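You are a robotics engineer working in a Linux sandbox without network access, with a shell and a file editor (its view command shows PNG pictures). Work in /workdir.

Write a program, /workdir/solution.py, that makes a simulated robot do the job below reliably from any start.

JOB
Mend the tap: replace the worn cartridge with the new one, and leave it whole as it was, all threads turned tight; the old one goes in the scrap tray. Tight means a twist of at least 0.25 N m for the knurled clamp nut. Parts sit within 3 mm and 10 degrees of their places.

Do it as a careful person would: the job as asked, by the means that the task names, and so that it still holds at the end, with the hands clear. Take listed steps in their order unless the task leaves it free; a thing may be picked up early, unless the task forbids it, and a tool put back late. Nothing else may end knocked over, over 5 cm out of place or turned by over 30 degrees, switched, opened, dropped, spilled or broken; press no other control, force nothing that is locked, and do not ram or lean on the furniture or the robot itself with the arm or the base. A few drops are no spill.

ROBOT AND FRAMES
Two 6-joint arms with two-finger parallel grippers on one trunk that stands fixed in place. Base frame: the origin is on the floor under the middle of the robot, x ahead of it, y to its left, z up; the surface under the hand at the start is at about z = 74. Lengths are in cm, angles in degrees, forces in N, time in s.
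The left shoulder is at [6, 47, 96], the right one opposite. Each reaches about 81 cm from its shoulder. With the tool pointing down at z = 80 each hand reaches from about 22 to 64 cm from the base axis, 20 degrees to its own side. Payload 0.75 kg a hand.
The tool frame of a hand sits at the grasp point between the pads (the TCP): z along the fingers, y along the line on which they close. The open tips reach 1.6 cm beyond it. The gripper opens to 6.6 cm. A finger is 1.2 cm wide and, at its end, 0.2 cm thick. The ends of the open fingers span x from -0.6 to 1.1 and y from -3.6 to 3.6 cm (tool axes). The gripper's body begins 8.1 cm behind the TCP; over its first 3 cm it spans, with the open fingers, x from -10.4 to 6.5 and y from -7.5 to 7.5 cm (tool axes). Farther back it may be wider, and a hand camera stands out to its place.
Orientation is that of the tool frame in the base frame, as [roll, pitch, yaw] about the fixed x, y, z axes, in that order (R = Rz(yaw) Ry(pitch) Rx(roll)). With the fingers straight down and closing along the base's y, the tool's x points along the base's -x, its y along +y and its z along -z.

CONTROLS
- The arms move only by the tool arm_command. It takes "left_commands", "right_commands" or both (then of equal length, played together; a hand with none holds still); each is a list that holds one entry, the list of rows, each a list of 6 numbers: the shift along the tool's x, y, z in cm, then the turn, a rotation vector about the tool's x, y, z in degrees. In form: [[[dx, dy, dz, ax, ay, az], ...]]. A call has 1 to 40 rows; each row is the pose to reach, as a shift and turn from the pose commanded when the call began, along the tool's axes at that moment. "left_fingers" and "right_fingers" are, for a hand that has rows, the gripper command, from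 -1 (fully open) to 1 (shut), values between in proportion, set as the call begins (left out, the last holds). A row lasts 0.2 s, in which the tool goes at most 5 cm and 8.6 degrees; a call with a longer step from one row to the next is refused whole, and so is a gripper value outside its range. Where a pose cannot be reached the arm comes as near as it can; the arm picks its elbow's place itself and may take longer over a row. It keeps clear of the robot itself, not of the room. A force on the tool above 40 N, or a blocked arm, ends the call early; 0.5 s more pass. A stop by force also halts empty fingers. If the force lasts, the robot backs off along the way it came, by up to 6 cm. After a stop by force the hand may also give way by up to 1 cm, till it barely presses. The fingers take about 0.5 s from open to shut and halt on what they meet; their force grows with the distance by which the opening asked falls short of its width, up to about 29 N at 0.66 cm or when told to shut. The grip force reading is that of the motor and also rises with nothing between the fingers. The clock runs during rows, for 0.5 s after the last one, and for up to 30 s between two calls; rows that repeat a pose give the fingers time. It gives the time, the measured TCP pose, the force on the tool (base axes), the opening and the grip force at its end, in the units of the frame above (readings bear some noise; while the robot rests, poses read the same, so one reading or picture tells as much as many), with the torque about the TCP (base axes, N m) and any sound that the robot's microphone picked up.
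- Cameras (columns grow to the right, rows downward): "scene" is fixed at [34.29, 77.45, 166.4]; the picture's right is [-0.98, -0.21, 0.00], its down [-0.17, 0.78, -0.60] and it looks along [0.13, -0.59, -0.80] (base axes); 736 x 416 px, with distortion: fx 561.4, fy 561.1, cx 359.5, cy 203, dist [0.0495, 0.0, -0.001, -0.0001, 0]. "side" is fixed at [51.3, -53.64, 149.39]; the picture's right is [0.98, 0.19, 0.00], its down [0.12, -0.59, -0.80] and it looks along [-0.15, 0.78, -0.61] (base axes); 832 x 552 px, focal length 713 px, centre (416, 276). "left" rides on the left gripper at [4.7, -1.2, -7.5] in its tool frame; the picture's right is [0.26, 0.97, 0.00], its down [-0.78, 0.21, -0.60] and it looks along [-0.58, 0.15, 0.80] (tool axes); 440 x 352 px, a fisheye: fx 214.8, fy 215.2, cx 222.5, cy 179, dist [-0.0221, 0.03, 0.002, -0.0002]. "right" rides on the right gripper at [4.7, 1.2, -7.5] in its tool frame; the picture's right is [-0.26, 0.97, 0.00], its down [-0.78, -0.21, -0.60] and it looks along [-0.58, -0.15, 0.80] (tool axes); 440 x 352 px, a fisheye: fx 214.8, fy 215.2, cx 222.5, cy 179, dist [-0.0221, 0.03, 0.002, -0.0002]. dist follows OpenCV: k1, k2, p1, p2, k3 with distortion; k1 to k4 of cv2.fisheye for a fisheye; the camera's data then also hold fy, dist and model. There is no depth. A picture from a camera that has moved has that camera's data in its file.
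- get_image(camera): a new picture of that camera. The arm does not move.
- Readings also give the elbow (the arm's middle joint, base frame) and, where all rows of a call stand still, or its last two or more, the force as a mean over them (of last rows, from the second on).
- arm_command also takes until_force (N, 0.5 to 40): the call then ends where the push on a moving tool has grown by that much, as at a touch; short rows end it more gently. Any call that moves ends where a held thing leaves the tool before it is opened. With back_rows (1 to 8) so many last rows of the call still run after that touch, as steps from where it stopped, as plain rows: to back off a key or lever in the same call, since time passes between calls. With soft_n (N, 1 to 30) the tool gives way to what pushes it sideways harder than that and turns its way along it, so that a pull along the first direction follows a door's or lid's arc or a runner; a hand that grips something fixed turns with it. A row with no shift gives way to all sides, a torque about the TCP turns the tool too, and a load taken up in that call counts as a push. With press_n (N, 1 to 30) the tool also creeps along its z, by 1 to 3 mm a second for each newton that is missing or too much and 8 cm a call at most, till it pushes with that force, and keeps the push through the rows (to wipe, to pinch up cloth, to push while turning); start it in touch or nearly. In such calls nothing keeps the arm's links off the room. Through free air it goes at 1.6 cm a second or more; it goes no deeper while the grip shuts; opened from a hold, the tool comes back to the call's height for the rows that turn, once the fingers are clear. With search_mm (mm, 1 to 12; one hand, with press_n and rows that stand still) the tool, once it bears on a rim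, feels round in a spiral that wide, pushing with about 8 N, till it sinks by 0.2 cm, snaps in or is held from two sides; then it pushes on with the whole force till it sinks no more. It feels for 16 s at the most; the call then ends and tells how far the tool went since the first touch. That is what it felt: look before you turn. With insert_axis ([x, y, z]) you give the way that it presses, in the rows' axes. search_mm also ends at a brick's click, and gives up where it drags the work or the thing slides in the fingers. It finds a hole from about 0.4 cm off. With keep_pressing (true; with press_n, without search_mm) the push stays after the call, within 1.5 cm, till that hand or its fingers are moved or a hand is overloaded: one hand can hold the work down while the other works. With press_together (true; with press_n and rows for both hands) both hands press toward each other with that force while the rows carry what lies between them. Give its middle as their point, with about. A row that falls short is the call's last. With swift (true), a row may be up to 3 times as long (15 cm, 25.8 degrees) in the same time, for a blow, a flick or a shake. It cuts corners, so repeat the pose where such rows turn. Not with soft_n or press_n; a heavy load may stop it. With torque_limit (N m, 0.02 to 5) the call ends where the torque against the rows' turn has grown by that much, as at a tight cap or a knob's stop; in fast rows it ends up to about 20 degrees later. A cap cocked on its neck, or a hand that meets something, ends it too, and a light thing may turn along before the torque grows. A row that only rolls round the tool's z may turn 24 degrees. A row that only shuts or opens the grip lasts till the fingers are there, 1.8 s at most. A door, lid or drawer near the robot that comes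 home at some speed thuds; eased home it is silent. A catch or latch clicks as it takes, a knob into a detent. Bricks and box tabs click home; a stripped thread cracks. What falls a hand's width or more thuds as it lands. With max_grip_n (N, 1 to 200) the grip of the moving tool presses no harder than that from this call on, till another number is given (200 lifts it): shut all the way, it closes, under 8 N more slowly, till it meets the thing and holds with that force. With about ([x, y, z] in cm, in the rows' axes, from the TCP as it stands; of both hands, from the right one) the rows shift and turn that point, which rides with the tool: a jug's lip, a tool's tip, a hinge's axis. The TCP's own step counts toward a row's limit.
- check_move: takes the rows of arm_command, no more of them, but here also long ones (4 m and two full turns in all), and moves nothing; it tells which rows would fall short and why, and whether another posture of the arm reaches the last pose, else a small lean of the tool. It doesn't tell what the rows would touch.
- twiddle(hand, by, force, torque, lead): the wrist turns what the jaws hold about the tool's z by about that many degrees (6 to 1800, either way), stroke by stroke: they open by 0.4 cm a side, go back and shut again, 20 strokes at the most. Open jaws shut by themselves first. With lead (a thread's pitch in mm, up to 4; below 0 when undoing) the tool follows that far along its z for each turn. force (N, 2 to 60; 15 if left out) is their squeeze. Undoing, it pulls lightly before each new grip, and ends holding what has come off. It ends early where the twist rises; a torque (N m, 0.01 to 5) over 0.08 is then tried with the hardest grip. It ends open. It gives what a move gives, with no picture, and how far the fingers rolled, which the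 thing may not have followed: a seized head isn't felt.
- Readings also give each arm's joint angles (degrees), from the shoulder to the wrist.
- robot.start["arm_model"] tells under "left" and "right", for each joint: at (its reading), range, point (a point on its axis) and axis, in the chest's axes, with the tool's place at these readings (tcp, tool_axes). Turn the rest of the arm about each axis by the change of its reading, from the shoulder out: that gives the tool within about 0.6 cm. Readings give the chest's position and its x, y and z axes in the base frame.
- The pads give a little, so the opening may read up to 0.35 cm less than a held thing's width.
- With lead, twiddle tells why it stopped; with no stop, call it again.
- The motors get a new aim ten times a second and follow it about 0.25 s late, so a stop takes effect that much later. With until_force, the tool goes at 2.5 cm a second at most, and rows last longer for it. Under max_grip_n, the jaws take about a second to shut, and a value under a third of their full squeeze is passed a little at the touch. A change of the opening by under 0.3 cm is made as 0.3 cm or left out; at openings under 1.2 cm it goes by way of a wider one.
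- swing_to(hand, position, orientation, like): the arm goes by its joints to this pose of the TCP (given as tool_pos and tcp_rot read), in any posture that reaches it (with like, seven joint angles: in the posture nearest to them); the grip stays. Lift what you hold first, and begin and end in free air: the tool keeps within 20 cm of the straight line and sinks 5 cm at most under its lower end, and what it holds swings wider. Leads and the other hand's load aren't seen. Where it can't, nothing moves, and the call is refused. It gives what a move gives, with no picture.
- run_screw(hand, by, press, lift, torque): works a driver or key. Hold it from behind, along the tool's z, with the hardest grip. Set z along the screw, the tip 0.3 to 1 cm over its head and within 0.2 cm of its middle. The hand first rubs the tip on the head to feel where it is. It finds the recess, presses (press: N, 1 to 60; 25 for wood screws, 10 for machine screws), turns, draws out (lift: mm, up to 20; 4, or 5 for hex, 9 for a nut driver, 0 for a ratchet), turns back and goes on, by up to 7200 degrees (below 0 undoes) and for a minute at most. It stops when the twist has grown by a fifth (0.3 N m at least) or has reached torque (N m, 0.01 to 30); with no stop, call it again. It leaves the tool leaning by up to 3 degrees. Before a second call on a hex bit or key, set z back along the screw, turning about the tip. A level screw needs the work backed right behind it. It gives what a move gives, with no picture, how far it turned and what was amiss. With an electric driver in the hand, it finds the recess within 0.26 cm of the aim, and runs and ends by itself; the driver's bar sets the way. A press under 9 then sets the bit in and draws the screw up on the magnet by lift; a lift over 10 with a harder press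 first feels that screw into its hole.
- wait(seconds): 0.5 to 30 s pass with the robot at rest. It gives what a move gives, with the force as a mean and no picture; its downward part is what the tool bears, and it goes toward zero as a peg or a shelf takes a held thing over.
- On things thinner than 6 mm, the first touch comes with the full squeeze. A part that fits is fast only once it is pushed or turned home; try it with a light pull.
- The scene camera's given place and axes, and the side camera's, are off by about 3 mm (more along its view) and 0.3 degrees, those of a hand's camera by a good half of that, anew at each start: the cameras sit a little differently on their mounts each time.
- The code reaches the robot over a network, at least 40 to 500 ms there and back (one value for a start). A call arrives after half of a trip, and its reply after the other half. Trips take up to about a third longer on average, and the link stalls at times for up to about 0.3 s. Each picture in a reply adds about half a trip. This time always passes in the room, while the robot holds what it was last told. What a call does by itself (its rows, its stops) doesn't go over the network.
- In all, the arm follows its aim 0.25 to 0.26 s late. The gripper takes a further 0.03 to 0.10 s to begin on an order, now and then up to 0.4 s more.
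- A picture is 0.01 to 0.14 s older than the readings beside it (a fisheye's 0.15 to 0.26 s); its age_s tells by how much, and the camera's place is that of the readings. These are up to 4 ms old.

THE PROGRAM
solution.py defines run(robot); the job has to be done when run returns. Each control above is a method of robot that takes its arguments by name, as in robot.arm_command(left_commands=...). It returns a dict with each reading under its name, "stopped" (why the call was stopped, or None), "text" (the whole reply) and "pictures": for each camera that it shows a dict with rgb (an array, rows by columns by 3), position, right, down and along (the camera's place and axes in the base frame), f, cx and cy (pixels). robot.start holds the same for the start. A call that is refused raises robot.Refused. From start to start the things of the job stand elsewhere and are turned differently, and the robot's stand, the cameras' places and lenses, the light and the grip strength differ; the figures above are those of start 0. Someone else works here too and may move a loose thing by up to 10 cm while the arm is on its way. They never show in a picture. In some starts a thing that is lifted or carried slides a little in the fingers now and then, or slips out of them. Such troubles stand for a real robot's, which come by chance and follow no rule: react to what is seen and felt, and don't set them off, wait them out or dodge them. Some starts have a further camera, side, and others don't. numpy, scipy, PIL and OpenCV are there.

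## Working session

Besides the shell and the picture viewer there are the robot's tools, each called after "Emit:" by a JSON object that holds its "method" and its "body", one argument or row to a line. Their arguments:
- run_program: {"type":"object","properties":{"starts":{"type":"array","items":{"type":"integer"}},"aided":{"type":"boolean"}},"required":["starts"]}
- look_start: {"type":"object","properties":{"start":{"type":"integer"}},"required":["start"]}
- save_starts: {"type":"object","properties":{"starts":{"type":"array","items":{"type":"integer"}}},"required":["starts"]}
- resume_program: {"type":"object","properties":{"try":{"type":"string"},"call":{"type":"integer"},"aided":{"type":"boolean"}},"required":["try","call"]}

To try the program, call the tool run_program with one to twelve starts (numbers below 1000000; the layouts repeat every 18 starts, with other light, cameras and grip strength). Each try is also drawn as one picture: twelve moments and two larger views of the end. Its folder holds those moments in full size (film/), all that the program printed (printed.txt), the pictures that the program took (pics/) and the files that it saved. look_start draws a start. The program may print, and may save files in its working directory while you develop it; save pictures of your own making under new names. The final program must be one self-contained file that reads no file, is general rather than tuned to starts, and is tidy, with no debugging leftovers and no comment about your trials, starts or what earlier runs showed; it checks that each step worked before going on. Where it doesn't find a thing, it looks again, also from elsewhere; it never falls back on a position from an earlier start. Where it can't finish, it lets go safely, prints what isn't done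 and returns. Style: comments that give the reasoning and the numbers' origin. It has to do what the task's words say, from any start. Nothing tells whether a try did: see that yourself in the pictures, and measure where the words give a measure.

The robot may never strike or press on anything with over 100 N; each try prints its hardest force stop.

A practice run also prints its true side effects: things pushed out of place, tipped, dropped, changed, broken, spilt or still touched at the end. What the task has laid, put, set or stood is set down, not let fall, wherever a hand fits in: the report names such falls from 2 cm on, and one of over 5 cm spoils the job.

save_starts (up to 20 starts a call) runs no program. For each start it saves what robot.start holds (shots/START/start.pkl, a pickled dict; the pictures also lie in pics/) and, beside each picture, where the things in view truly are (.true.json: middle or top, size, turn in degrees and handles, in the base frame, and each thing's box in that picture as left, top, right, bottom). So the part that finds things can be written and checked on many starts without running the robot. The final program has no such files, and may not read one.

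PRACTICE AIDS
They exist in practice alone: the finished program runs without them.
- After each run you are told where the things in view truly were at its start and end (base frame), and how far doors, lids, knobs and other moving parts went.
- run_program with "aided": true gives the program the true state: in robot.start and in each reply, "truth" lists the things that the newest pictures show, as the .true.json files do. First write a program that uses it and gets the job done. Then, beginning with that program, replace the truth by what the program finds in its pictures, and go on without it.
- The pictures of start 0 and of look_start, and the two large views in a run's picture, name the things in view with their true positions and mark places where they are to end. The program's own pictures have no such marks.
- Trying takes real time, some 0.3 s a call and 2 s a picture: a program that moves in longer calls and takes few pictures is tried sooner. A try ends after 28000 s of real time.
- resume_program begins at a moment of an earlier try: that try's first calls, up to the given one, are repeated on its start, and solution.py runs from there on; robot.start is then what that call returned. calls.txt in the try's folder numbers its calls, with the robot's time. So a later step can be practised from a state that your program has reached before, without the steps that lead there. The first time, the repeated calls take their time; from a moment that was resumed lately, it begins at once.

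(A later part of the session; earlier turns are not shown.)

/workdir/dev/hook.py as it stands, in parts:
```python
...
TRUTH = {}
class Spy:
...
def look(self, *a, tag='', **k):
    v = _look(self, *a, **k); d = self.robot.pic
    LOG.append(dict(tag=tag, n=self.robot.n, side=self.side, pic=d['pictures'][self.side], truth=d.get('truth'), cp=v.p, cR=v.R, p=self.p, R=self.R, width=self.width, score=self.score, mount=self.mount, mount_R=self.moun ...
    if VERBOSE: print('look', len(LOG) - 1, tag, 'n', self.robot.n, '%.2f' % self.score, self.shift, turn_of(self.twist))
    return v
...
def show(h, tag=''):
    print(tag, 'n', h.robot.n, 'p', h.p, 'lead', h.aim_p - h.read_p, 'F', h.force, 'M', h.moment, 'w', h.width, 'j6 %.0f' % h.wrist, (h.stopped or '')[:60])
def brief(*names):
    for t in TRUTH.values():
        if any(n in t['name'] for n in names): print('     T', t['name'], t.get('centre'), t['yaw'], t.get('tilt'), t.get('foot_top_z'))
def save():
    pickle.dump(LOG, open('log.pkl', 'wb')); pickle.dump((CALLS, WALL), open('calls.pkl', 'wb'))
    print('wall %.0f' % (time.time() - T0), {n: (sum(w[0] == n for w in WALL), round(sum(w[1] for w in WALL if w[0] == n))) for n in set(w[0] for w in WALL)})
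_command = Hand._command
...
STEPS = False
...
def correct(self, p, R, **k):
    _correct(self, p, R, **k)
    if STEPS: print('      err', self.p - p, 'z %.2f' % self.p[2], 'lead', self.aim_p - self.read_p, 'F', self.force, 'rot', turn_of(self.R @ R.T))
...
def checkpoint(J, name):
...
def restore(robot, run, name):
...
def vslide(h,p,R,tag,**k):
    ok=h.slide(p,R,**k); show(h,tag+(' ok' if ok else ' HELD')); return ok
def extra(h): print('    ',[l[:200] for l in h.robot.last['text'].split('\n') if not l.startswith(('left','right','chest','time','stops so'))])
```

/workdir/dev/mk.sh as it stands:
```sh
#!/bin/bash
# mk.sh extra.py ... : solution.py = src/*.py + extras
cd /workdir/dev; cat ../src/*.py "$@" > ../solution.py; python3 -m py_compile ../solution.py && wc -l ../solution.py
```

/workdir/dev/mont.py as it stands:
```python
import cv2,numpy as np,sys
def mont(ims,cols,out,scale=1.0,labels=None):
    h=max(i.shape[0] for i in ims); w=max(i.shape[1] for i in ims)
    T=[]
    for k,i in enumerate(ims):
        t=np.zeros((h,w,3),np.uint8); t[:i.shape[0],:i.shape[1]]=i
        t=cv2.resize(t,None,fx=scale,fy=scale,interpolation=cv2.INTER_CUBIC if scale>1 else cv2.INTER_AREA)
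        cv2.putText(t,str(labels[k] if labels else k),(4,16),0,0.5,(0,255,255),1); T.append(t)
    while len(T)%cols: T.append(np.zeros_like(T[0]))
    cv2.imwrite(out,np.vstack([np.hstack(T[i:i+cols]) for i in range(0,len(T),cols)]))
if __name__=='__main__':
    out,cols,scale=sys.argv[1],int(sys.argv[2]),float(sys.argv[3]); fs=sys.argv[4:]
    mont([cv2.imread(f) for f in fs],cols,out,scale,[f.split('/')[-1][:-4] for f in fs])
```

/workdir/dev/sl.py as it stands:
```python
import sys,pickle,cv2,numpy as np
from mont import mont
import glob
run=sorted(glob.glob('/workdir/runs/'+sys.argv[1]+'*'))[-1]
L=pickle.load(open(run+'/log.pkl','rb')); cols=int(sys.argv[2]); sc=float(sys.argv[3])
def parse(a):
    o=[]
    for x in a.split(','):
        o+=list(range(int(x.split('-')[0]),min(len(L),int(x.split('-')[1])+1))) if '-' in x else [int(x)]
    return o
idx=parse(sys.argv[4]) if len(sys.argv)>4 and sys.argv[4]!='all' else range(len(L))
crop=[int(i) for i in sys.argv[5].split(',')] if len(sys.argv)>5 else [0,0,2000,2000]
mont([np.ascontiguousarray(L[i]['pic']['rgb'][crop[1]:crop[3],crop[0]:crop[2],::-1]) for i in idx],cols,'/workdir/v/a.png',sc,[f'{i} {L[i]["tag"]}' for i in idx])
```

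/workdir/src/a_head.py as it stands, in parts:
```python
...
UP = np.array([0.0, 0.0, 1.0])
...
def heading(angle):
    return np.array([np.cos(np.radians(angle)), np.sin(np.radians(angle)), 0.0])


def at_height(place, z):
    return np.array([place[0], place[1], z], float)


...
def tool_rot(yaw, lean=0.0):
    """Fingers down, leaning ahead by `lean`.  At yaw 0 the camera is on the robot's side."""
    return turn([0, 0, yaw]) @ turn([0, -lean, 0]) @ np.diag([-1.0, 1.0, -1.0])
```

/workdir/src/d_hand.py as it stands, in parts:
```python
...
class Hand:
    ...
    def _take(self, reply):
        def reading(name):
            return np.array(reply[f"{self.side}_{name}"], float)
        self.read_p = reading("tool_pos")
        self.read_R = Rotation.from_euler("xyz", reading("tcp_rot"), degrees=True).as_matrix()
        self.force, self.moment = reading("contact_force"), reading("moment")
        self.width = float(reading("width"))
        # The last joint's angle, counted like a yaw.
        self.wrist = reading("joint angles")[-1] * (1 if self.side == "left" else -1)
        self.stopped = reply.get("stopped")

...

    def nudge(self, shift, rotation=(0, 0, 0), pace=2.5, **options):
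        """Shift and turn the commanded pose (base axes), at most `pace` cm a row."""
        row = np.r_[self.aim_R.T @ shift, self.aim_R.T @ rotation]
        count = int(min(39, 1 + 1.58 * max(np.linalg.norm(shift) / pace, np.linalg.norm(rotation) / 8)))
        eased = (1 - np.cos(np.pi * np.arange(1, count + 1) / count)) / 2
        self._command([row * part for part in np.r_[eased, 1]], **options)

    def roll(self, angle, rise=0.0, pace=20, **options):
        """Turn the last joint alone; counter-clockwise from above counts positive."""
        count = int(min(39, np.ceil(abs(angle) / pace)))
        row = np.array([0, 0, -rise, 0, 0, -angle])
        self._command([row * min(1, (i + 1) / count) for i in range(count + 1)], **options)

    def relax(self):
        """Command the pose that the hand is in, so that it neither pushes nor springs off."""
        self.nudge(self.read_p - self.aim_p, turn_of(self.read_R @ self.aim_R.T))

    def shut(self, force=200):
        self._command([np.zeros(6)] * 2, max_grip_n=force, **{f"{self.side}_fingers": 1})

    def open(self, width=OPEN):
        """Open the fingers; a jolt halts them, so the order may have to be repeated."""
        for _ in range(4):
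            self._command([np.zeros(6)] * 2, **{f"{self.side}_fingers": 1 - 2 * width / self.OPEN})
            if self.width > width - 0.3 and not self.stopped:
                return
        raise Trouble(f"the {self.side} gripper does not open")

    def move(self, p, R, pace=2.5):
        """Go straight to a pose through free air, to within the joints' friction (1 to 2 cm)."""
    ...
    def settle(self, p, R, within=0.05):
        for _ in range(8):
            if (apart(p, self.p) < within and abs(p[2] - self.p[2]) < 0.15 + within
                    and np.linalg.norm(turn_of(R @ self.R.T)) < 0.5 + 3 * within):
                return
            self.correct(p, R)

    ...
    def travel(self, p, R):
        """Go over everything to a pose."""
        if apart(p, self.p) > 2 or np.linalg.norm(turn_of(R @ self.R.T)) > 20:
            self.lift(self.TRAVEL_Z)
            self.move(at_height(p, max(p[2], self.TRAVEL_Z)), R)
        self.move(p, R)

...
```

View /workdir/v/a.png

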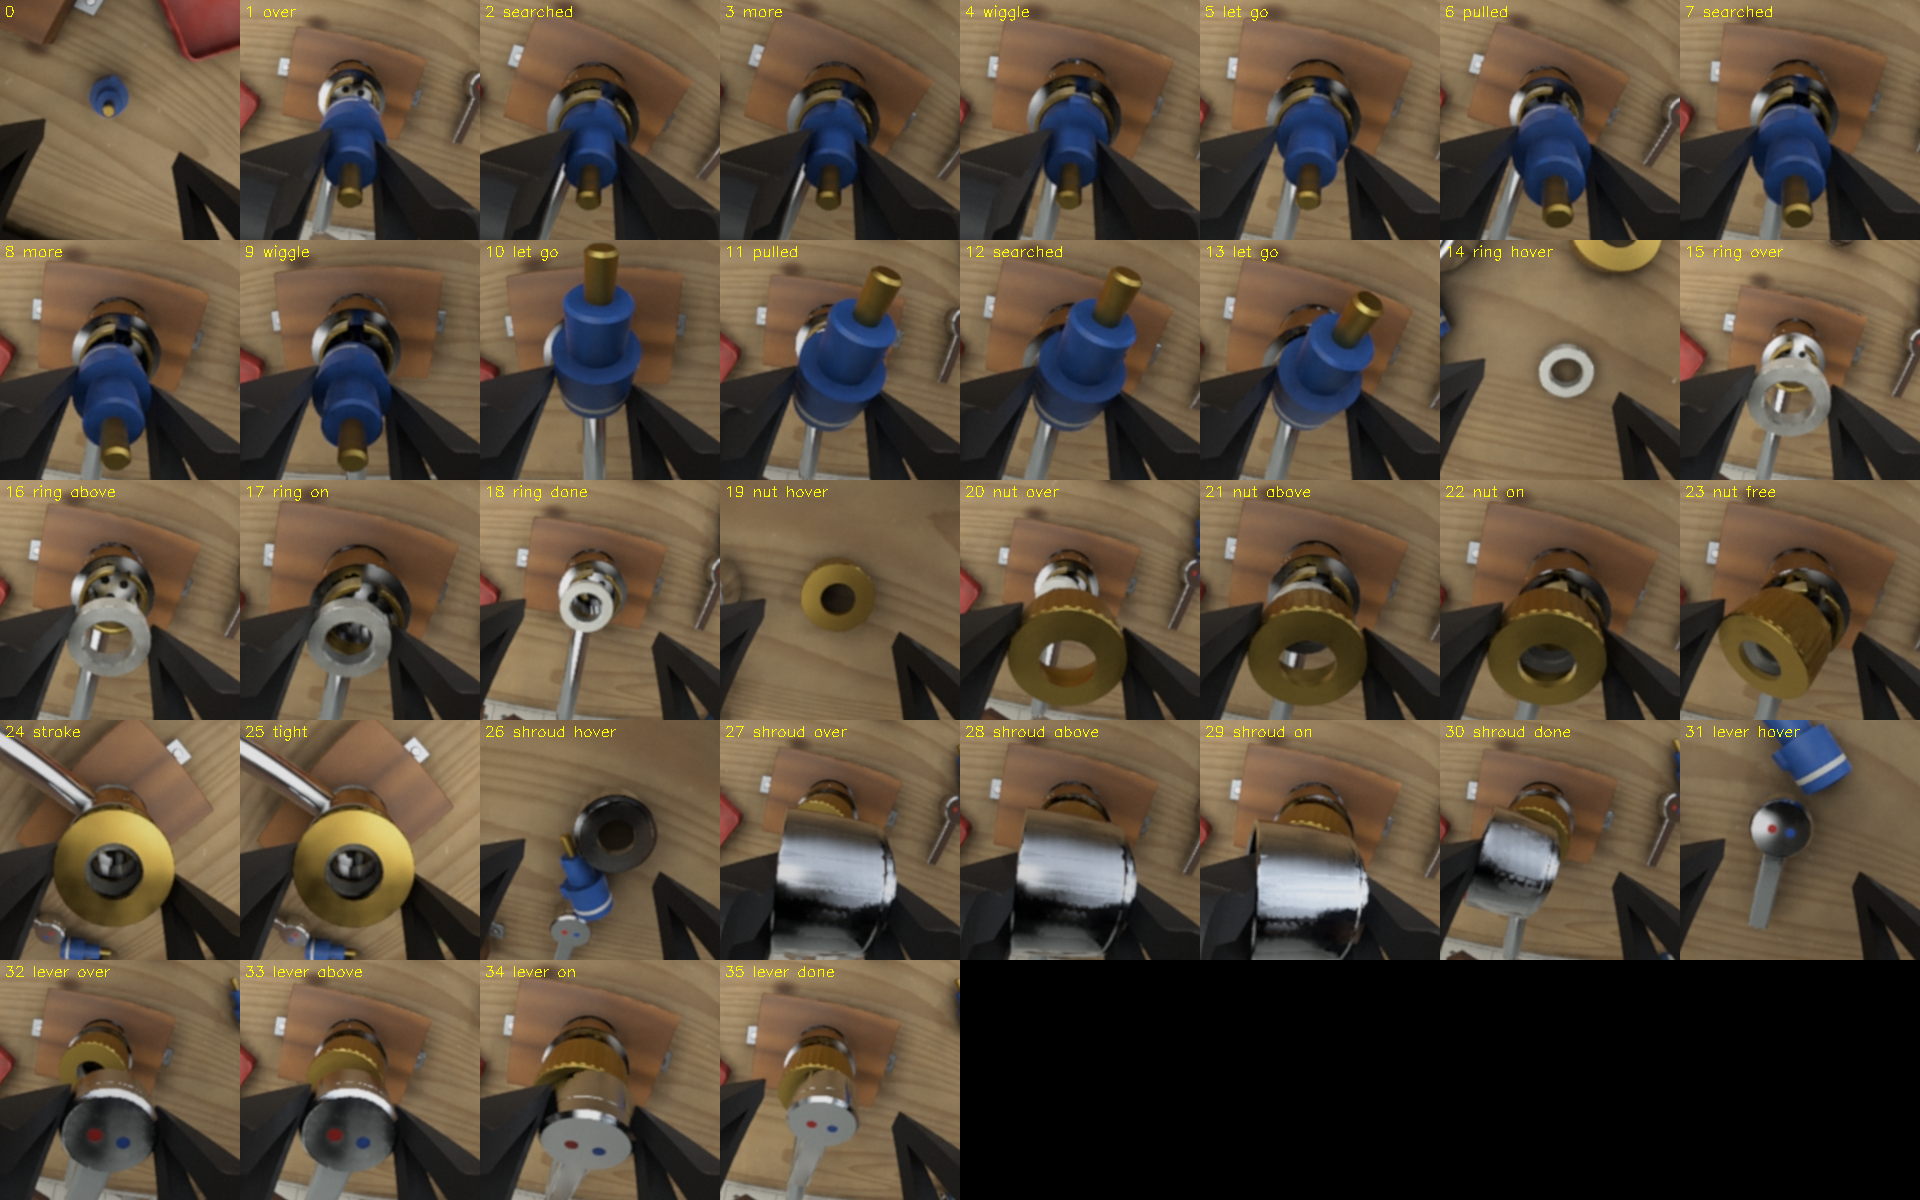

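```bash
cd /workdir; python3 - <<'E'
s=open('src/d_hand.py').read()
s=s.replace('''    def nudge(self''','''    def anchor(self):
        """In free air, make the commanded pose known again: pressing moves it unseen."""
        p, R = self.read_p, self.read_R
        self._take(self.robot.swing_to(
            hand=self.side, position=p.tolist(), like=self.joints.tolist(),
            orientation=Rotation.from_matrix(R).as_euler("xyz", degrees=True).tolist()))
        self.aim_p, self.aim_R = p, R

    def nudge(self''')
s=s.replace('''        # The last joint's angle''','''        self.joints = reading("joint angles")
        # The last joint's angle''').replace('reading("joint angles")[-1] *','self.joints[-1] *')
open('src/d_hand.py','w').write(s)
E
cat > dev/e13.py <<'E'
def run(robot):
  global STEPS,VERBOSE
  VERBOSE=False
  robot=Spy(robot)
  try:
    J=restore(robot,'011','apart'); h=J.left; tap=J.tap; R=tool_rot(0); X=np.array([0.2,0,0]); OFF=tap-[49,20,0]
    n=np.array([42.28,5.0,0]); Rn=tool_rot(-164)
    h.travel(at_height(n,88),Rn); h.look()
    g=n-0.2*Rn[:,0]
    h.move(at_height(g,81.5),Rn); h.correct(at_height(g,80.5),Rn); h.correct(at_height(g,79.5),Rn); h.relax(); h.shut()
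    h.travel(at_height(tap+X,96),R); h.look(tag='over'); brief('new')
    def press(tag,rows=None,**k):
        t0=robot.last['time_s']; h._command([np.zeros(6)]*2 if rows is None else rows,**k); show(h,tag+' %.1fs'%(robot.last['time_s']-t0))
        if not h.stopped: extra(h)
        h.aim_p,h.aim_R=h.read_p,h.read_R
    def away():
        h.open(); show(h,'open'); h.nudge(UP*(96-h.p[2])); show(h,'up'); t0=robot.last['time_s']; h.anchor(); show(h,'anchor %.1fs'%(robot.last['time_s']-t0)); extra(h)
    t=tap+X; Q=tool_rot(3)
    h.move(at_height(t,94),Q); h.correct(at_height(t,93),Q); h.correct(at_height(t,92.2),Q); show(h,'92')
    press('search',press_n=15,search_mm=4); h.look(tag='searched'); brief('new')
    if TRUTH['new cartridge']['foot_top_z'][0]>83.45:
        press('more',[np.zeros(6)]*15,press_n=28); h.look(tag='more'); brief('new')
    away(); h.look(tag='done'); brief('new'); assert TRUTH['new cartridge']['foot_top_z'][0]<83.45
    def back(name,spot,zs,ztouch,force=200):
        s=np.array([*spot,0])+X
        h.travel(at_height(s,zs+6),R); h.look(tag=name+' hover'); h.move(at_height(s,zs+2),R); vslide(h,at_height(s,zs),R,'down',step=.7); h.relax(); h.shut(force); show(h,'grip')
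        h.travel(at_height(tap+X,96),R); h.look(tag=name+' over'); brief(name)
        T=[t for k,t in TRUTH.items() if name in k][0]; c=np.array(T['centre'])+OFF-(3.6*heading(T['yaw']+90) if name=='lever' else 0); t=tap+h.p-c; print('inhand',c-h.p)
        h.move(at_height(t,ztouch+2.2),R); h.correct(at_height(t,ztouch+1.2),R); h.correct(at_height(t,ztouch+.4),R); show(h,'above'); h.look(tag=name+' above'); brief(name)
        vslide(h,at_height(t,{'ring':88.3,'nut':88.2,'shroud':87.8,'lever':90.8}[name]),R,'in',step=.5); h.look(tag=name+' in'); brief(name,'new')
        if h.p[2]>{'ring':88.3,'nut':88.2,'shroud':87.8,'lever':90.8}[name]+.45:
            press('search',press_n=6,search_mm=3); h.look(tag=name+' on'); brief(name,'new')
    back('ring',(41.72,47.95),75.9,90.6,15); away(); h.look(tag='ring done'); brief('ring'); assert TRUTH['pressure ring']['centre'][2]<87.25
    back('nut',(31.85,47.7),76.4,90.0)
    h.open(); h.look(tag='nut free'); brief('nut'); assert TRUTH['knurled clamp nut']['centre'][2]<87.6
    h.settle(at_height(tap,88.3),R,.1); h.roll(160-h.wrist)
    for i in range(7):
        h.shut(); w=h.wrist; h.roll(-320,rise=-.13,torque_limit=0.25,pace=15); show(h,'stroke %.0f'%(h.wrist-w)); h.look(tag='stroke'); brief('nut')
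        if h.stopped:
            for j in range(5): h.roll(-1); show(h,'  more')
            h.look(tag='tight'); brief('nut'); break
        h.open(); h.roll(160-h.wrist)
    away(); checkpoint(J,'nut')
    back('shroud',(33.85,36.95),76.9,91.2); away(); h.look(tag='shroud done'); brief('shroud')
    back('lever',(44.0,36.8),76.15,92.8); press('lever home',[np.zeros(6)]*10,press_n=15); away(); h.look(tag='lever done'); brief('lever','shroud','nut','ring','new')
  finally: save()
E
dev/mk.sh hook.py e13.py
```

```text
831 ../solution.py
```

Emit:
{"method": "resume_program", "body": {
  "try": "011_start14",
  "call": 325,
  "aided": true
}}

```text
start 14: the program crashed; ended at 498 s after 26 calls; force stops 0; side effects: none; picture: runs/017_start14/film.png
truly, at the start (base frame, cm): new cartridge middle [42.0, 5.2, 77.6], turned 106.0 degrees; chrome shroud middle [49.0, 20.0, 87.0], turned -90.0 degrees; tap lever middle [52.6, 20.0, 90.2], turned -90.0 degrees; mixer scrap top [56.3, 1.4, 74.4], turned -34.0 degrees; scrap tray middle [56.3, 1.4, 75.2], turned -34.0 degrees
truly, at the end (base frame, cm): new cartridge middle [48.9, 20.0, 87.8], turned -88.0 degrees; pressure ring middle [41.2, 48.4, 74.5], turned -91.0 degrees; knurled clamp nut middle [31.3, 48.1, 75.3], turned 64.0 degrees; chrome shroud middle [33.5, 37.3, 75.9], turned -90.0 degrees; tap lever middle [47.3, 37.1, 75.3], turned -90.0 degrees; worn cartridge middle [33.8, 22.0, 77.6], turned -91.0 degrees; mixer scrap top [56.3, 1.4, 74.4], turned -34.0 degrees; scrap tray middle [56.3, 1.4, 75.2], turned -34.0 degrees; leaflet middle [85.9, 16.8, 87.3], turned -90.0 degrees
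     T new cartridge [48.8, 19.9, 93.5] -91.0 2 [89.7, 97.2]
92 n 343 p [49.48 19.81 92.37] lead [0.05 0.03 0.07] F [ 5.1 -3.2  0.7] M [ 0.08  0.09 -0.01] w 2.09 j6 37 
   STOP 344 stopped in row 2 (left hand): it sank and bears again, or is held from two sides; the commanded pose is now the measured one
search 17.7s n 344 p [49.56 19.83 89.38] lead [0. 0. 0.] F [-3.7  2.4 -1.2] M [-0.01 -0.23 -0.03] w 2.06 j6 37 stopped in row 2 (left hand): it sank and bears again, or is
     T new cartridge [48.9, 20.0, 87.9] -87.0 1 [84.2, 91.6]
more 4.3s n 346 p [49.75 19.81 89.08] lead [-0.16  0.02  0.33] F [-13.8   9.3  26.1] M [0.43 0.46 0.02] w 2.09 j6 37 
     []
     T new cartridge [48.9, 20.0, 87.8] -88.0 2 [84.1, 91.5]
open n 348 p [49.61 19.82 89.15] lead [ 0.08  0.   -0.03] F [ 0.4 -1.2  0.4] M [0.02 0.1  0.04] w 6.61 j6 37 
up n 349 p [49.62 19.77 92.12] lead [0.07 0.05 3.85] F [-0.7  0.  -1.8] M [-0.04 -0.16  0.  ] w 6.61 j6 37 
anchor 0.9s n 350 p [49.57 19.77 91.82] lead [0.05 0.   0.3 ] F [ 0.7 -0.2  2.3] M [ 0.02  0.05 -0.01] w 6.61 j6 37 
     []
     T new cartridge [48.9, 20.0, 87.8] -88.0 2 [84.1, 91.5]
wall 82 {'arm_command': (20, 73), 'swing_to': (1, 1), 'get_image': (5, 5)}
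Traceback (most recent call last):
  File "solution.py", line 808, in run
    away(); h.look(tag='done'); brief('new'); assert TRUTH['new cartridge']['foot_top_z'][0]<83.45
                                                     ^^^^^^^^^^^^^^^^^^^^^^^^^^^^^^^^^^^^^^^^^^^^^
AssertionError
```

```bash
cd /workdir; cut -c1-150 runs/017*/printed.txt | grep -v "STOP.*it sank"| head -72; cd dev; python3 sl.py 017 8 1 all 110,0,350,240
```

```text
     T new cartridge [48.8, 19.9, 93.5] -91.0 2 [89.7, 97.2]
92 n 343 p [49.48 19.81 92.37] lead [0.05 0.03 0.07] F [ 5.1 -3.2  0.7] M [ 0.08  0.09 -0.01] w 2.09 j6 37 
search 17.7s n 344 p [49.56 19.83 89.38] lead [0. 0. 0.] F [-3.7  2.4 -1.2] M [-0.01 -0.23 -0.03] w 2.06 j6 37 stopped in row 2 (left hand): it sank a
     T new cartridge [48.9, 20.0, 87.9] -87.0 1 [84.2, 91.6]
more 4.3s n 346 p [49.75 19.81 89.08] lead [-0.16  0.02  0.33] F [-13.8   9.3  26.1] M [0.43 0.46 0.02] w 2.09 j6 37 
     []
     T new cartridge [48.9, 20.0, 87.8] -88.0 2 [84.1, 91.5]
open n 348 p [49.61 19.82 89.15] lead [ 0.08  0.   -0.03] F [ 0.4 -1.2  0.4] M [0.02 0.1  0.04] w 6.61 j6 37 
up n 349 p [49.62 19.77 92.12] lead [0.07 0.05 3.85] F [-0.7  0.  -1.8] M [-0.04 -0.16  0.  ] w 6.61 j6 37 
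anchor 0.9s n 350 p [49.57 19.77 91.82] lead [0.05 0.   0.3 ] F [ 0.7 -0.2  2.3] M [ 0.02  0.05 -0.01] w 6.61 j6 37 
     []
     T new cartridge [48.9, 20.0, 87.8] -88.0 2 [84.1, 91.5]
wall 82 {'arm_command': (20, 73), 'swing_to': (1, 1), 'get_image': (5, 5)}
Traceback (most recent call last):
  File "solution.py", line 808, in run
    away(); h.look(tag='done'); brief('new'); assert TRUTH['new cartridge']['foot_top_z'][0]<83.45
                                                     ^^^^^^^^^^^^^^^^^^^^^^^^^^^^^^^^^^^^^^^^^^^^^
AssertionError
```

View /workdir/v/a.png

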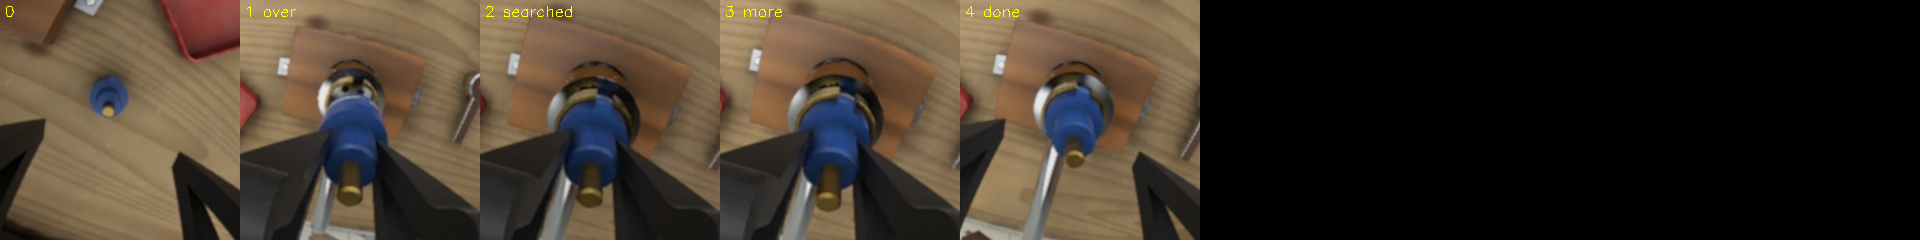

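```bash
cd /workdir; ls; ls src dev; cat src/a_head.py src/b_camera.py src/c_bench.py
```

```text
__pycache__
dev
pics
runs
shots
solution.py
src
start0
v
dev:
base0.py
base1.py
cam.py
e1.py
e10.py
e11.py
e12.py
e13.py
e2.py
e3.py
e4.py
e5.py
e6.py
e7.py
e8.py
e9.py
hook.py
kin.py
lib.py
mk.sh
mont.py
reg0.py
showlog.py
sl.py
t1.py
t2.py
t3.py
t4.py
t5.py
t6.py
t7.py
t8.py
t9.py

src:
a_head.py
b_camera.py
c_bench.py
d_hand.py
e_find.py
h_job.py
"""Replace the worn cartridge of a mixer tap.

The leaflet gives the stack from below: cartridge (lug in the notch), pressure ring, clamp nut,
shroud, lever (over the spout).  The left hand takes the stack off, stands the parts on the
bench and puts them back.  A cartridge that lies, or has to go, beyond its reach is passed on
by way of a spot on the bench that both hands reach.

The fits leave under a millimetre of play, while the arms' readings are off by millimetres and
degrees.  So the true pose of a hand is measured: the grain of the bench, seen by the fixed
camera, is a map, and each picture of a hand's camera is matched to it.  All places below are
in that map's frame (close to the base frame), in cm and degrees.
"""
import copy

import cv2
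import numpy as np
from scipy.ndimage import gaussian_filter1d, map_coordinates
from scipy.optimize import least_squares
from scipy.spatial.transform import Rotation

BENCH_Z = 74.0
UP = np.array([0.0, 0.0, 1.0])


class Trouble(Exception):
    """A step did not work and cannot be put right."""


# ---------------------------------------------------------------------------------------------
# Geometry
# ---------------------------------------------------------------------------------------------

def turn(vector):
    """Rotation matrix of a rotation vector in degrees."""
    return Rotation.from_rotvec(np.array(vector, float), degrees=True).as_matrix()


def turn_of(matrix):
    """Rotation vector, in degrees, of a rotation matrix."""
    return Rotation.from_matrix(matrix).as_rotvec(degrees=True)


def unit(v):
    return v / (np.linalg.norm(v, axis=-1, keepdims=True) + 1e-12)


def swing(a, b):
    """The smallest rotation that takes direction a to direction b."""
    axis = np.cross(a, b)
    return turn(unit(axis) * np.degrees(np.arctan2(np.linalg.norm(axis), np.dot(a, b))))


def angle_between(a, b):
    return np.degrees(np.arccos(np.clip(np.dot(unit(a), unit(b)), -1, 1)))


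def wrap(angle):
    return (angle + 180) % 360 - 180


def bearing(v):
    return np.degrees(np.arctan2(v[1], v[0]))


def heading(angle):
    return np.array([np.cos(np.radians(angle)), np.sin(np.radians(angle)), 0.0])


def at_height(place, z):
    return np.array([place[0], place[1], z], float)


def apart(a, b):
    """Level distance between two places."""
    return float(np.hypot(a[0] - b[0], a[1] - b[1]))


def tool_rot(yaw, lean=0.0):
    """Fingers down, leaning ahead by `lean`.  At yaw 0 the camera is on the robot's side."""
    return turn([0, 0, yaw]) @ turn([0, -lean, 0]) @ np.diag([-1.0, 1.0, -1.0])


# ---------------------------------------------------------------------------------------------
# Pictures
# ---------------------------------------------------------------------------------------------

def blur(image, sigma):
    return cv2.GaussianBlur(image, (0, 0), sigma)


def disc(radius):
    return cv2.getStructuringElement(cv2.MORPH_ELLIPSE, (2 * int(radius) + 1,) * 2)


class View:
    """One picture, with the lens and the pose (p, R) of its camera."""

    def __init__(self, picture):
        self.rgb = np.asarray(picture["rgb"])
        self.height, self.width = self.rgb.shape[:2]
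        self.p = np.array(picture["position"], float)
        u, _, vt = np.linalg.svd(np.array([picture[k] for k in ("right", "down", "along")]).T)
        self.R = u @ vt
        self.focal = np.array([picture["f"], picture.get("fy", picture["f"])], float)
        self.centre = np.array([picture["cx"], picture["cy"]], float)
        self.fisheye = picture.get("model") == "fisheye"
        self.k = np.array(picture.get("dist", np.zeros(5)), float)
        self._tint = None

    def placed(self, p, R):
        """The same picture with another pose of the camera."""
        other = copy.copy(self)
        other.p, other.R = np.array(p, float), R
        return other

    def _bend(self, theta):
        t, k = theta ** 2, self.k
        return 1 + t * (k[0] + t * (k[1] + t * (k[2] + t * k[3])))

    def _distort(self, a, b):
        k, r2 = self.k, a * a + b * b
        gain = 1 + r2 * (k[0] + r2 * (k[1] + r2 * k[4]))
        return (a * gain + 2 * k[2] * a * b + k[3] * (r2 + 2 * a * a),
                b * gain + k[2] * (r2 + 2 * b * b) + 2 * k[3] * a * b)

    def project(self, points):
        q = (np.asarray(points, float) - self.p) @ self.R
        x, y, z = q[..., 0], q[..., 1], q[..., 2]
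        if self.fisheye:
            r = np.hypot(x, y) + 1e-9
            theta = np.arctan2(r, z)
            gain = theta * self._bend(theta) / r
            a, b = x * gain, y * gain
        else:
            z = np.maximum(z, 1e-3)
            a, b = self._distort(x / z, y / z)
        return np.stack([a, b], -1) * self.focal + self.centre

    def rays(self, pixels):
        q = (np.asarray(pixels, float) - self.centre) / self.focal
        a, b = q[..., 0], q[..., 1]
        if self.fisheye:
            r = theta = np.hypot(a, b) + 1e-9
            for _ in range(6):
                theta = r / self._bend(theta)
            rays = np.stack([np.sin(theta) * a / r, np.sin(theta) * b / r, np.cos(theta)], -1)
        else:
            x, y = a, b
            for _ in range(6):
                da, db = self._distort(x, y)
                x, y = x + a - da, y + b - db
            rays = unit(np.stack([x, y, np.ones_like(x)], -1))
        return rays @ self.R.T

    def hit(self, pixels, z):
        """Where the rays of these pixels meet the level z (far away, if they don't)."""
        d = self.rays(pixels)
        return self.p + d * ((z - self.p[2]) / np.minimum(d[..., 2:], -1e-3))

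    def pixels(self):
        return np.stack(np.meshgrid(np.arange(self.width), np.arange(self.height)), -1)

    def shows(self, pixels, margin=3):
        """Whether pixels lie in the picture; a fisheye's corners are dark from 1.09 f on."""
        u, v = pixels[..., 0], pixels[..., 1]
        inside = (u > margin) & (u < self.width - margin) & (v > margin) & (v < self.height - margin)
        if self.fisheye:
            inside &= np.linalg.norm((pixels - self.centre) / self.focal, axis=-1) < 1.06
        return inside

    def sample(self, image, points, how=cv2.INTER_LINEAR):
        """The values of an image of this view at a 2-D array of points."""
        uv = self.project(points).astype(np.float32)
        return cv2.remap(image, uv[..., 0], uv[..., 1], how)

    def tint(self):
        """Redness log(r/g), yellowness log(g/b) and lightness log(g), less those of the bench.

        Measured against the bench, they don't depend on the camera's gain or colour cast.
        """
        if self._tint is None:
            log = np.log(blur(self.rgb.astype(np.float32), 0.7) + 4)
            tint = np.dstack([log[..., 0] - log[..., 1], log[..., 1] - log[..., 2], log[..., 1]])
            spot = self.hit(self.pixels(), BENCH_Z)
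            near = (np.abs(spot[..., 0] - 43) < 25) & (np.abs(spot[..., 1] - 15) < 50)
            warm = tint[near & (tint[..., 0] > 0.03) & (tint[..., 1] > 0.1) & (tint[..., 2] > np.log(50))]
            if len(warm) < 500:
                warm = tint.reshape(-1, 3)
            # The bench has the commonest of the warm colours.
            counts, reds, yellows = np.histogram2d(warm[:, 0], warm[:, 1], 50)
            i, j = np.unravel_index(blur(counts, 1.5).argmax(), counts.shape)
            wood = warm[np.hypot(warm[:, 0] - reds[i], (warm[:, 1] - yellows[j]) / 2) < 0.08]
            self._tint = tint - np.median(wood if len(wood) else warm, 0)
        return self._tint


def level_grid(centre, z, half, step):
    """A square of points at the level z; rows run along x, columns along y."""
    s = np.arange(-round(half / step), round(half / step) + 1) * step
    x, y = np.meshgrid(centre[0] + s, centre[1] + s, indexing="ij")
    return np.dstack([x, y, np.full_like(x, z)])


def find_edges(view, image, points, tangents, reach, signed=False):
    """Look across the picture of a contour, `reach` pixels to either side, for the best edge.

    Gives the edges' pixels, the contour's normals and the edges' steepness.  With `signed`,
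    only edges count that get lighter toward the contour's left.
    """
    uv = view.project(points)
    along = unit(view.project(points + 1e-3 * tangents) - uv)
    normal = np.c_[along[:, 1], -along[:, 0]]
    s = np.arange(-reach - 2, reach + 2.01, 0.25)
    line = uv[:, None] + s[None, :, None] * normal[:, None]
    slopes = np.array([gaussian_filter1d(map_coordinates(
        channel, [line[..., 1], line[..., 0]], order=1, mode="nearest"), 3, axis=1, order=1) * 4
        for channel in np.moveaxis(np.atleast_3d(image), 2, 0)])
    steep = slopes.mean(0) if signed else np.sqrt((slopes ** 2).mean(0))
    # Only true peaks count, and of two like ones the nearer.
    peak = (steep >= np.roll(steep, 1, 1)) & (steep > np.roll(steep, -1, 1)) & (np.abs(s) <= reach)
    best = (steep * peak * (1 - 0.5 * (s / reach) ** 2)).argmax(1)
    rows = np.arange(len(uv))
    return uv + s[best, None] * normal, normal, (steep * peak)[rows, best] * view.shows(uv)


# ---------------------------------------------------------------------------------------------
# The bench as a map
# ---------------------------------------------------------------------------------------------

def band_pass(image, mask, fine, coarse):
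    """Keep the detail between two scales (pixels), from the masked pixels alone."""
    def mean(sigma):
        return blur(image * mask, sigma) / (blur(mask, sigma) + 1e-4)
    return (mean(fine) - mean(coarse)) * mask


class Bench:
    """The grain of the bench from above, and the matching of pictures to it."""

    STEP = 0.125                # cm a cell: about a hand camera's pixel from working height

    def __init__(self):
        x, y = np.meshgrid(np.arange(16, 92, self.STEP), np.arange(-44, 76, self.STEP), indexing="ij")
        self.points = np.dstack([x, y, np.full_like(x, BENCH_Z)])
        self.views = []
        self.hidden = np.zeros((0, 4))      # balls (x, y, z, radius) that may mirror the wood
        self.rebuild()

    def wood(self, view):
        """The picture's log lightness, and the mask of what has the bench's colour."""
        red, yellow, light = np.moveaxis(view.tint(), 2, 0)
        rays = view.rays(view.pixels())
        usable = (light > -0.9) & (rays[..., 2] < -0.3) & view.shows(view.pixels(), 1)
        plain = usable & (np.abs(red) < 0.1) & (np.abs(yellow) < 0.2)
        # Knots are redder, as the tap's block is, but under 4.5 cm across.
        brown = usable & ~plain & (red > 0) & (red < 0.4) & (np.abs(yellow) < 0.25)
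        count, labels, stats, middles = cv2.connectedComponentsWithStats((~plain).astype(np.uint8))
        size = stats[:, 2:4].max(1) * np.linalg.norm(view.hit(middles, BENCH_Z) - view.p, axis=1)
        share = np.bincount(labels.ravel(), brown.ravel(), count) / np.maximum(stats[:, 4], 1)
        mask = plain | ((size / view.focal[0] < 4.5) & (share > 0.95))[labels]
        for ball in self.hidden:
            way = ball[:3] - view.p
            mask &= rays @ unit(way) < np.sqrt(max(0, 1 - ball[3] ** 2 / (way @ way)))
        return (np.log(view.rgb.astype(np.float32).mean(2) + 4),
                cv2.erode(mask.astype(np.uint8), disc(2)).astype(np.float32))

    @staticmethod
    def flatten(view, image, mask, points):
        return (view.sample(image, points, cv2.INTER_CUBIC),
                (view.sample(mask, points) > 0.99).astype(np.float32))

    def rebuild(self):
        views, self.views = self.views, []
        self.total = np.zeros(self.points.shape[:2], np.float32)
        self.weight = np.zeros_like(self.total)
        for view in views:
            self.add(view)

    def add(self, view):
        """Blend a picture of known pose into the map; finer pixels count for more."""
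        image, mask = self.flatten(view, *self.wood(view), self.points)
        distance = np.linalg.norm(self.points - view.p, axis=2)
        cells_a_pixel = distance ** 2 / (view.p[2] - BENCH_Z) / view.focal[0] / self.STEP
        weight = (mask / (1 + cells_a_pixel ** 2)).astype(np.float32)
        self.total += weight * band_pass(image, mask, 0.3, 2.0 / self.STEP)
        self.weight += weight
        self.views.append(view)

    def rescale(self, factor, about):
        """Stretch the map's frame about a point of the bench."""
        self.views = [v.placed(about + factor * (v.p - about), v.R) for v in self.views]
        self.rebuild()

    def is_bare(self, place, radius):
        """Whether the pictures showed nothing but wood round this place."""
        near = np.hypot(self.points[..., 0] - place[0], self.points[..., 1] - place[1]) < radius
        return near.any() and (self.weight[near] > 0).mean() > 0.97

    def _layer(self, view, skip):
        """The part of the map that a camera may see, with every skip-th cell."""
        reach = 1.5 * (view.p[2] - BENCH_Z) + 4
        middle = view.hit(view.centre, BENCH_Z) * 0.5 + view.p * 0.5
        if not view.fisheye:
            middle, reach = self.points.mean((0, 1)), 100
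        low, high = [np.maximum(0, (middle[:2] + d - self.points[0, 0, :2]) / self.STEP).astype(int)
                     for d in (-reach, reach)]
        part = np.s_[low[0]:high[0]:skip, low[1]:high[1]:skip]
        grain = self.total / (self.weight + 1e-9)
        return (self.points[part], blur(grain, 0.4 * skip)[part],
                (self.weight[part] > 0).astype(np.float32))

    def _refine(self, view, picture, layer, scales, rounds, prior):
        """Gauss-Newton on the camera's pose; gives the view and the grains' correlation."""
        points, grain, known = layer
        cell = points[1, 0, 0] - points[0, 0, 0]
        image = blur(picture[0], 0.4 * cell / self.STEP)
        start, stiffness = prior
        score = 0.0
        for _ in range(rounds):
            seen, mask = self.flatten(view, image, picture[1], points)
            mask *= known
            ok = cv2.erode(mask, disc(1)) > 0
            if ok.sum() * cell ** 2 < 60:       # less than 60 cm2 of common wood says nothing
                return view, 0.0
            a, b = [band_pass(g, mask, scales[0] / cell, scales[1] / cell) for g in (seen, grain)]
            a, b = a / a[ok].std(), b / b[ok].std()
            dx, dy = [g[ok] for g in np.gradient((a + b) / 2, cell)]
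            ray = points[ok] - view.p
            pull = np.c_[dx, dy, -(dx * ray[:, 0] + dy * ray[:, 1]) / ray[:, 2]]
            jacobian = np.c_[pull, np.radians(np.cross(ray, pull))]
            misfit = (a - b)[ok]
            spread = 1.48 * np.median(np.abs(misfit)) + 0.05
            # Steep rays count most; misfits are alike over about 1 cm2, which makes one sample.
            weight = unit(ray)[:, 2] ** 2 / (1 + (misfit / (1.5 * spread)) ** 2) * (cell / spread) ** 2
            drift = np.r_[view.p - start.p, turn_of(view.R @ start.R.T)]
            step = 1.2 * np.linalg.solve(jacobian.T @ (jacobian * weight[:, None]) + np.diag(stiffness),
                                         jacobian.T @ (weight * misfit) - stiffness * drift)
            view = view.placed(view.p + step[:3], turn(step[3:]) @ view.R)
            score = np.average(a[ok] * b[ok], weights=weight) / np.sqrt(
                np.average(a[ok] ** 2, weights=weight) * np.average(b[ok] ** 2, weights=weight))
            if np.abs(step).max() < 0.08 * cell:
                break
        return view, score

    def _guesses(self, view, picture, layer, spread):
        """The best few poses among tilts of up to `spread` degrees, each at its best shift."""
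        points, grain, known = layer
        cell, slack = points[1, 0, 0] - points[0, 0, 0], 5
        target = np.pad(band_pass(grain, known, 0.6, 2.5 / cell), slack)
        image, found = blur(picture[0], 1.6), []
        tilts = np.arange(-spread, spread + 0.1, 2.0)
        for tilt in [(a, b, c) for a in tilts for b in tilts for c in (-3, 0, 3)]:
            guess = view.placed(view.p, turn(tilt) @ view.R)
            seen, mask = self.flatten(guess, image, picture[1], points)
            seen = np.clip(band_pass(seen, mask * known, 0.6, 2.5 / cell), -0.06, 0.06)
            match = cv2.matchTemplate(target, seen, cv2.TM_CCORR) / (np.linalg.norm(seen) + 1e-6)
            i, j = np.unravel_index(match.argmax(), match.shape)
            found.append((match.max(), guess.placed(view.p + cell * np.array([i - slack, j - slack, 0]),
                                                    guess.R)))
        return [guess for _, guess in sorted(found, key=lambda f: -f[0])[:5]]

    def match(self, view, cm, degrees):
        """The view with its true pose, given one that is good to about so many cm and degrees.

        Also gives the correlation of the picture with the map: about 0.9 where they fit.
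        """
        picture = self.wood(view)
        prior = view, 1 / np.repeat([cm, degrees], 3) ** 2.0
        coarse = self._layer(view, 4)
        guesses = self._guesses(view, picture, coarse, 2 * round(degrees)) if degrees >= 2 else [view]
        view, score = max((self._refine(g, picture, coarse, (0.5, 2.5), 8, prior) for g in guesses),
                          key=lambda found: found[1])
        for skip, scales in ((2, (0.25, 1.2)), (1, (0.15, 0.8)))[:2 if view.fisheye else 1]:
            view, score = self._refine(view, picture, self._layer(view, skip), scales, 7, prior)
        return view, score
```

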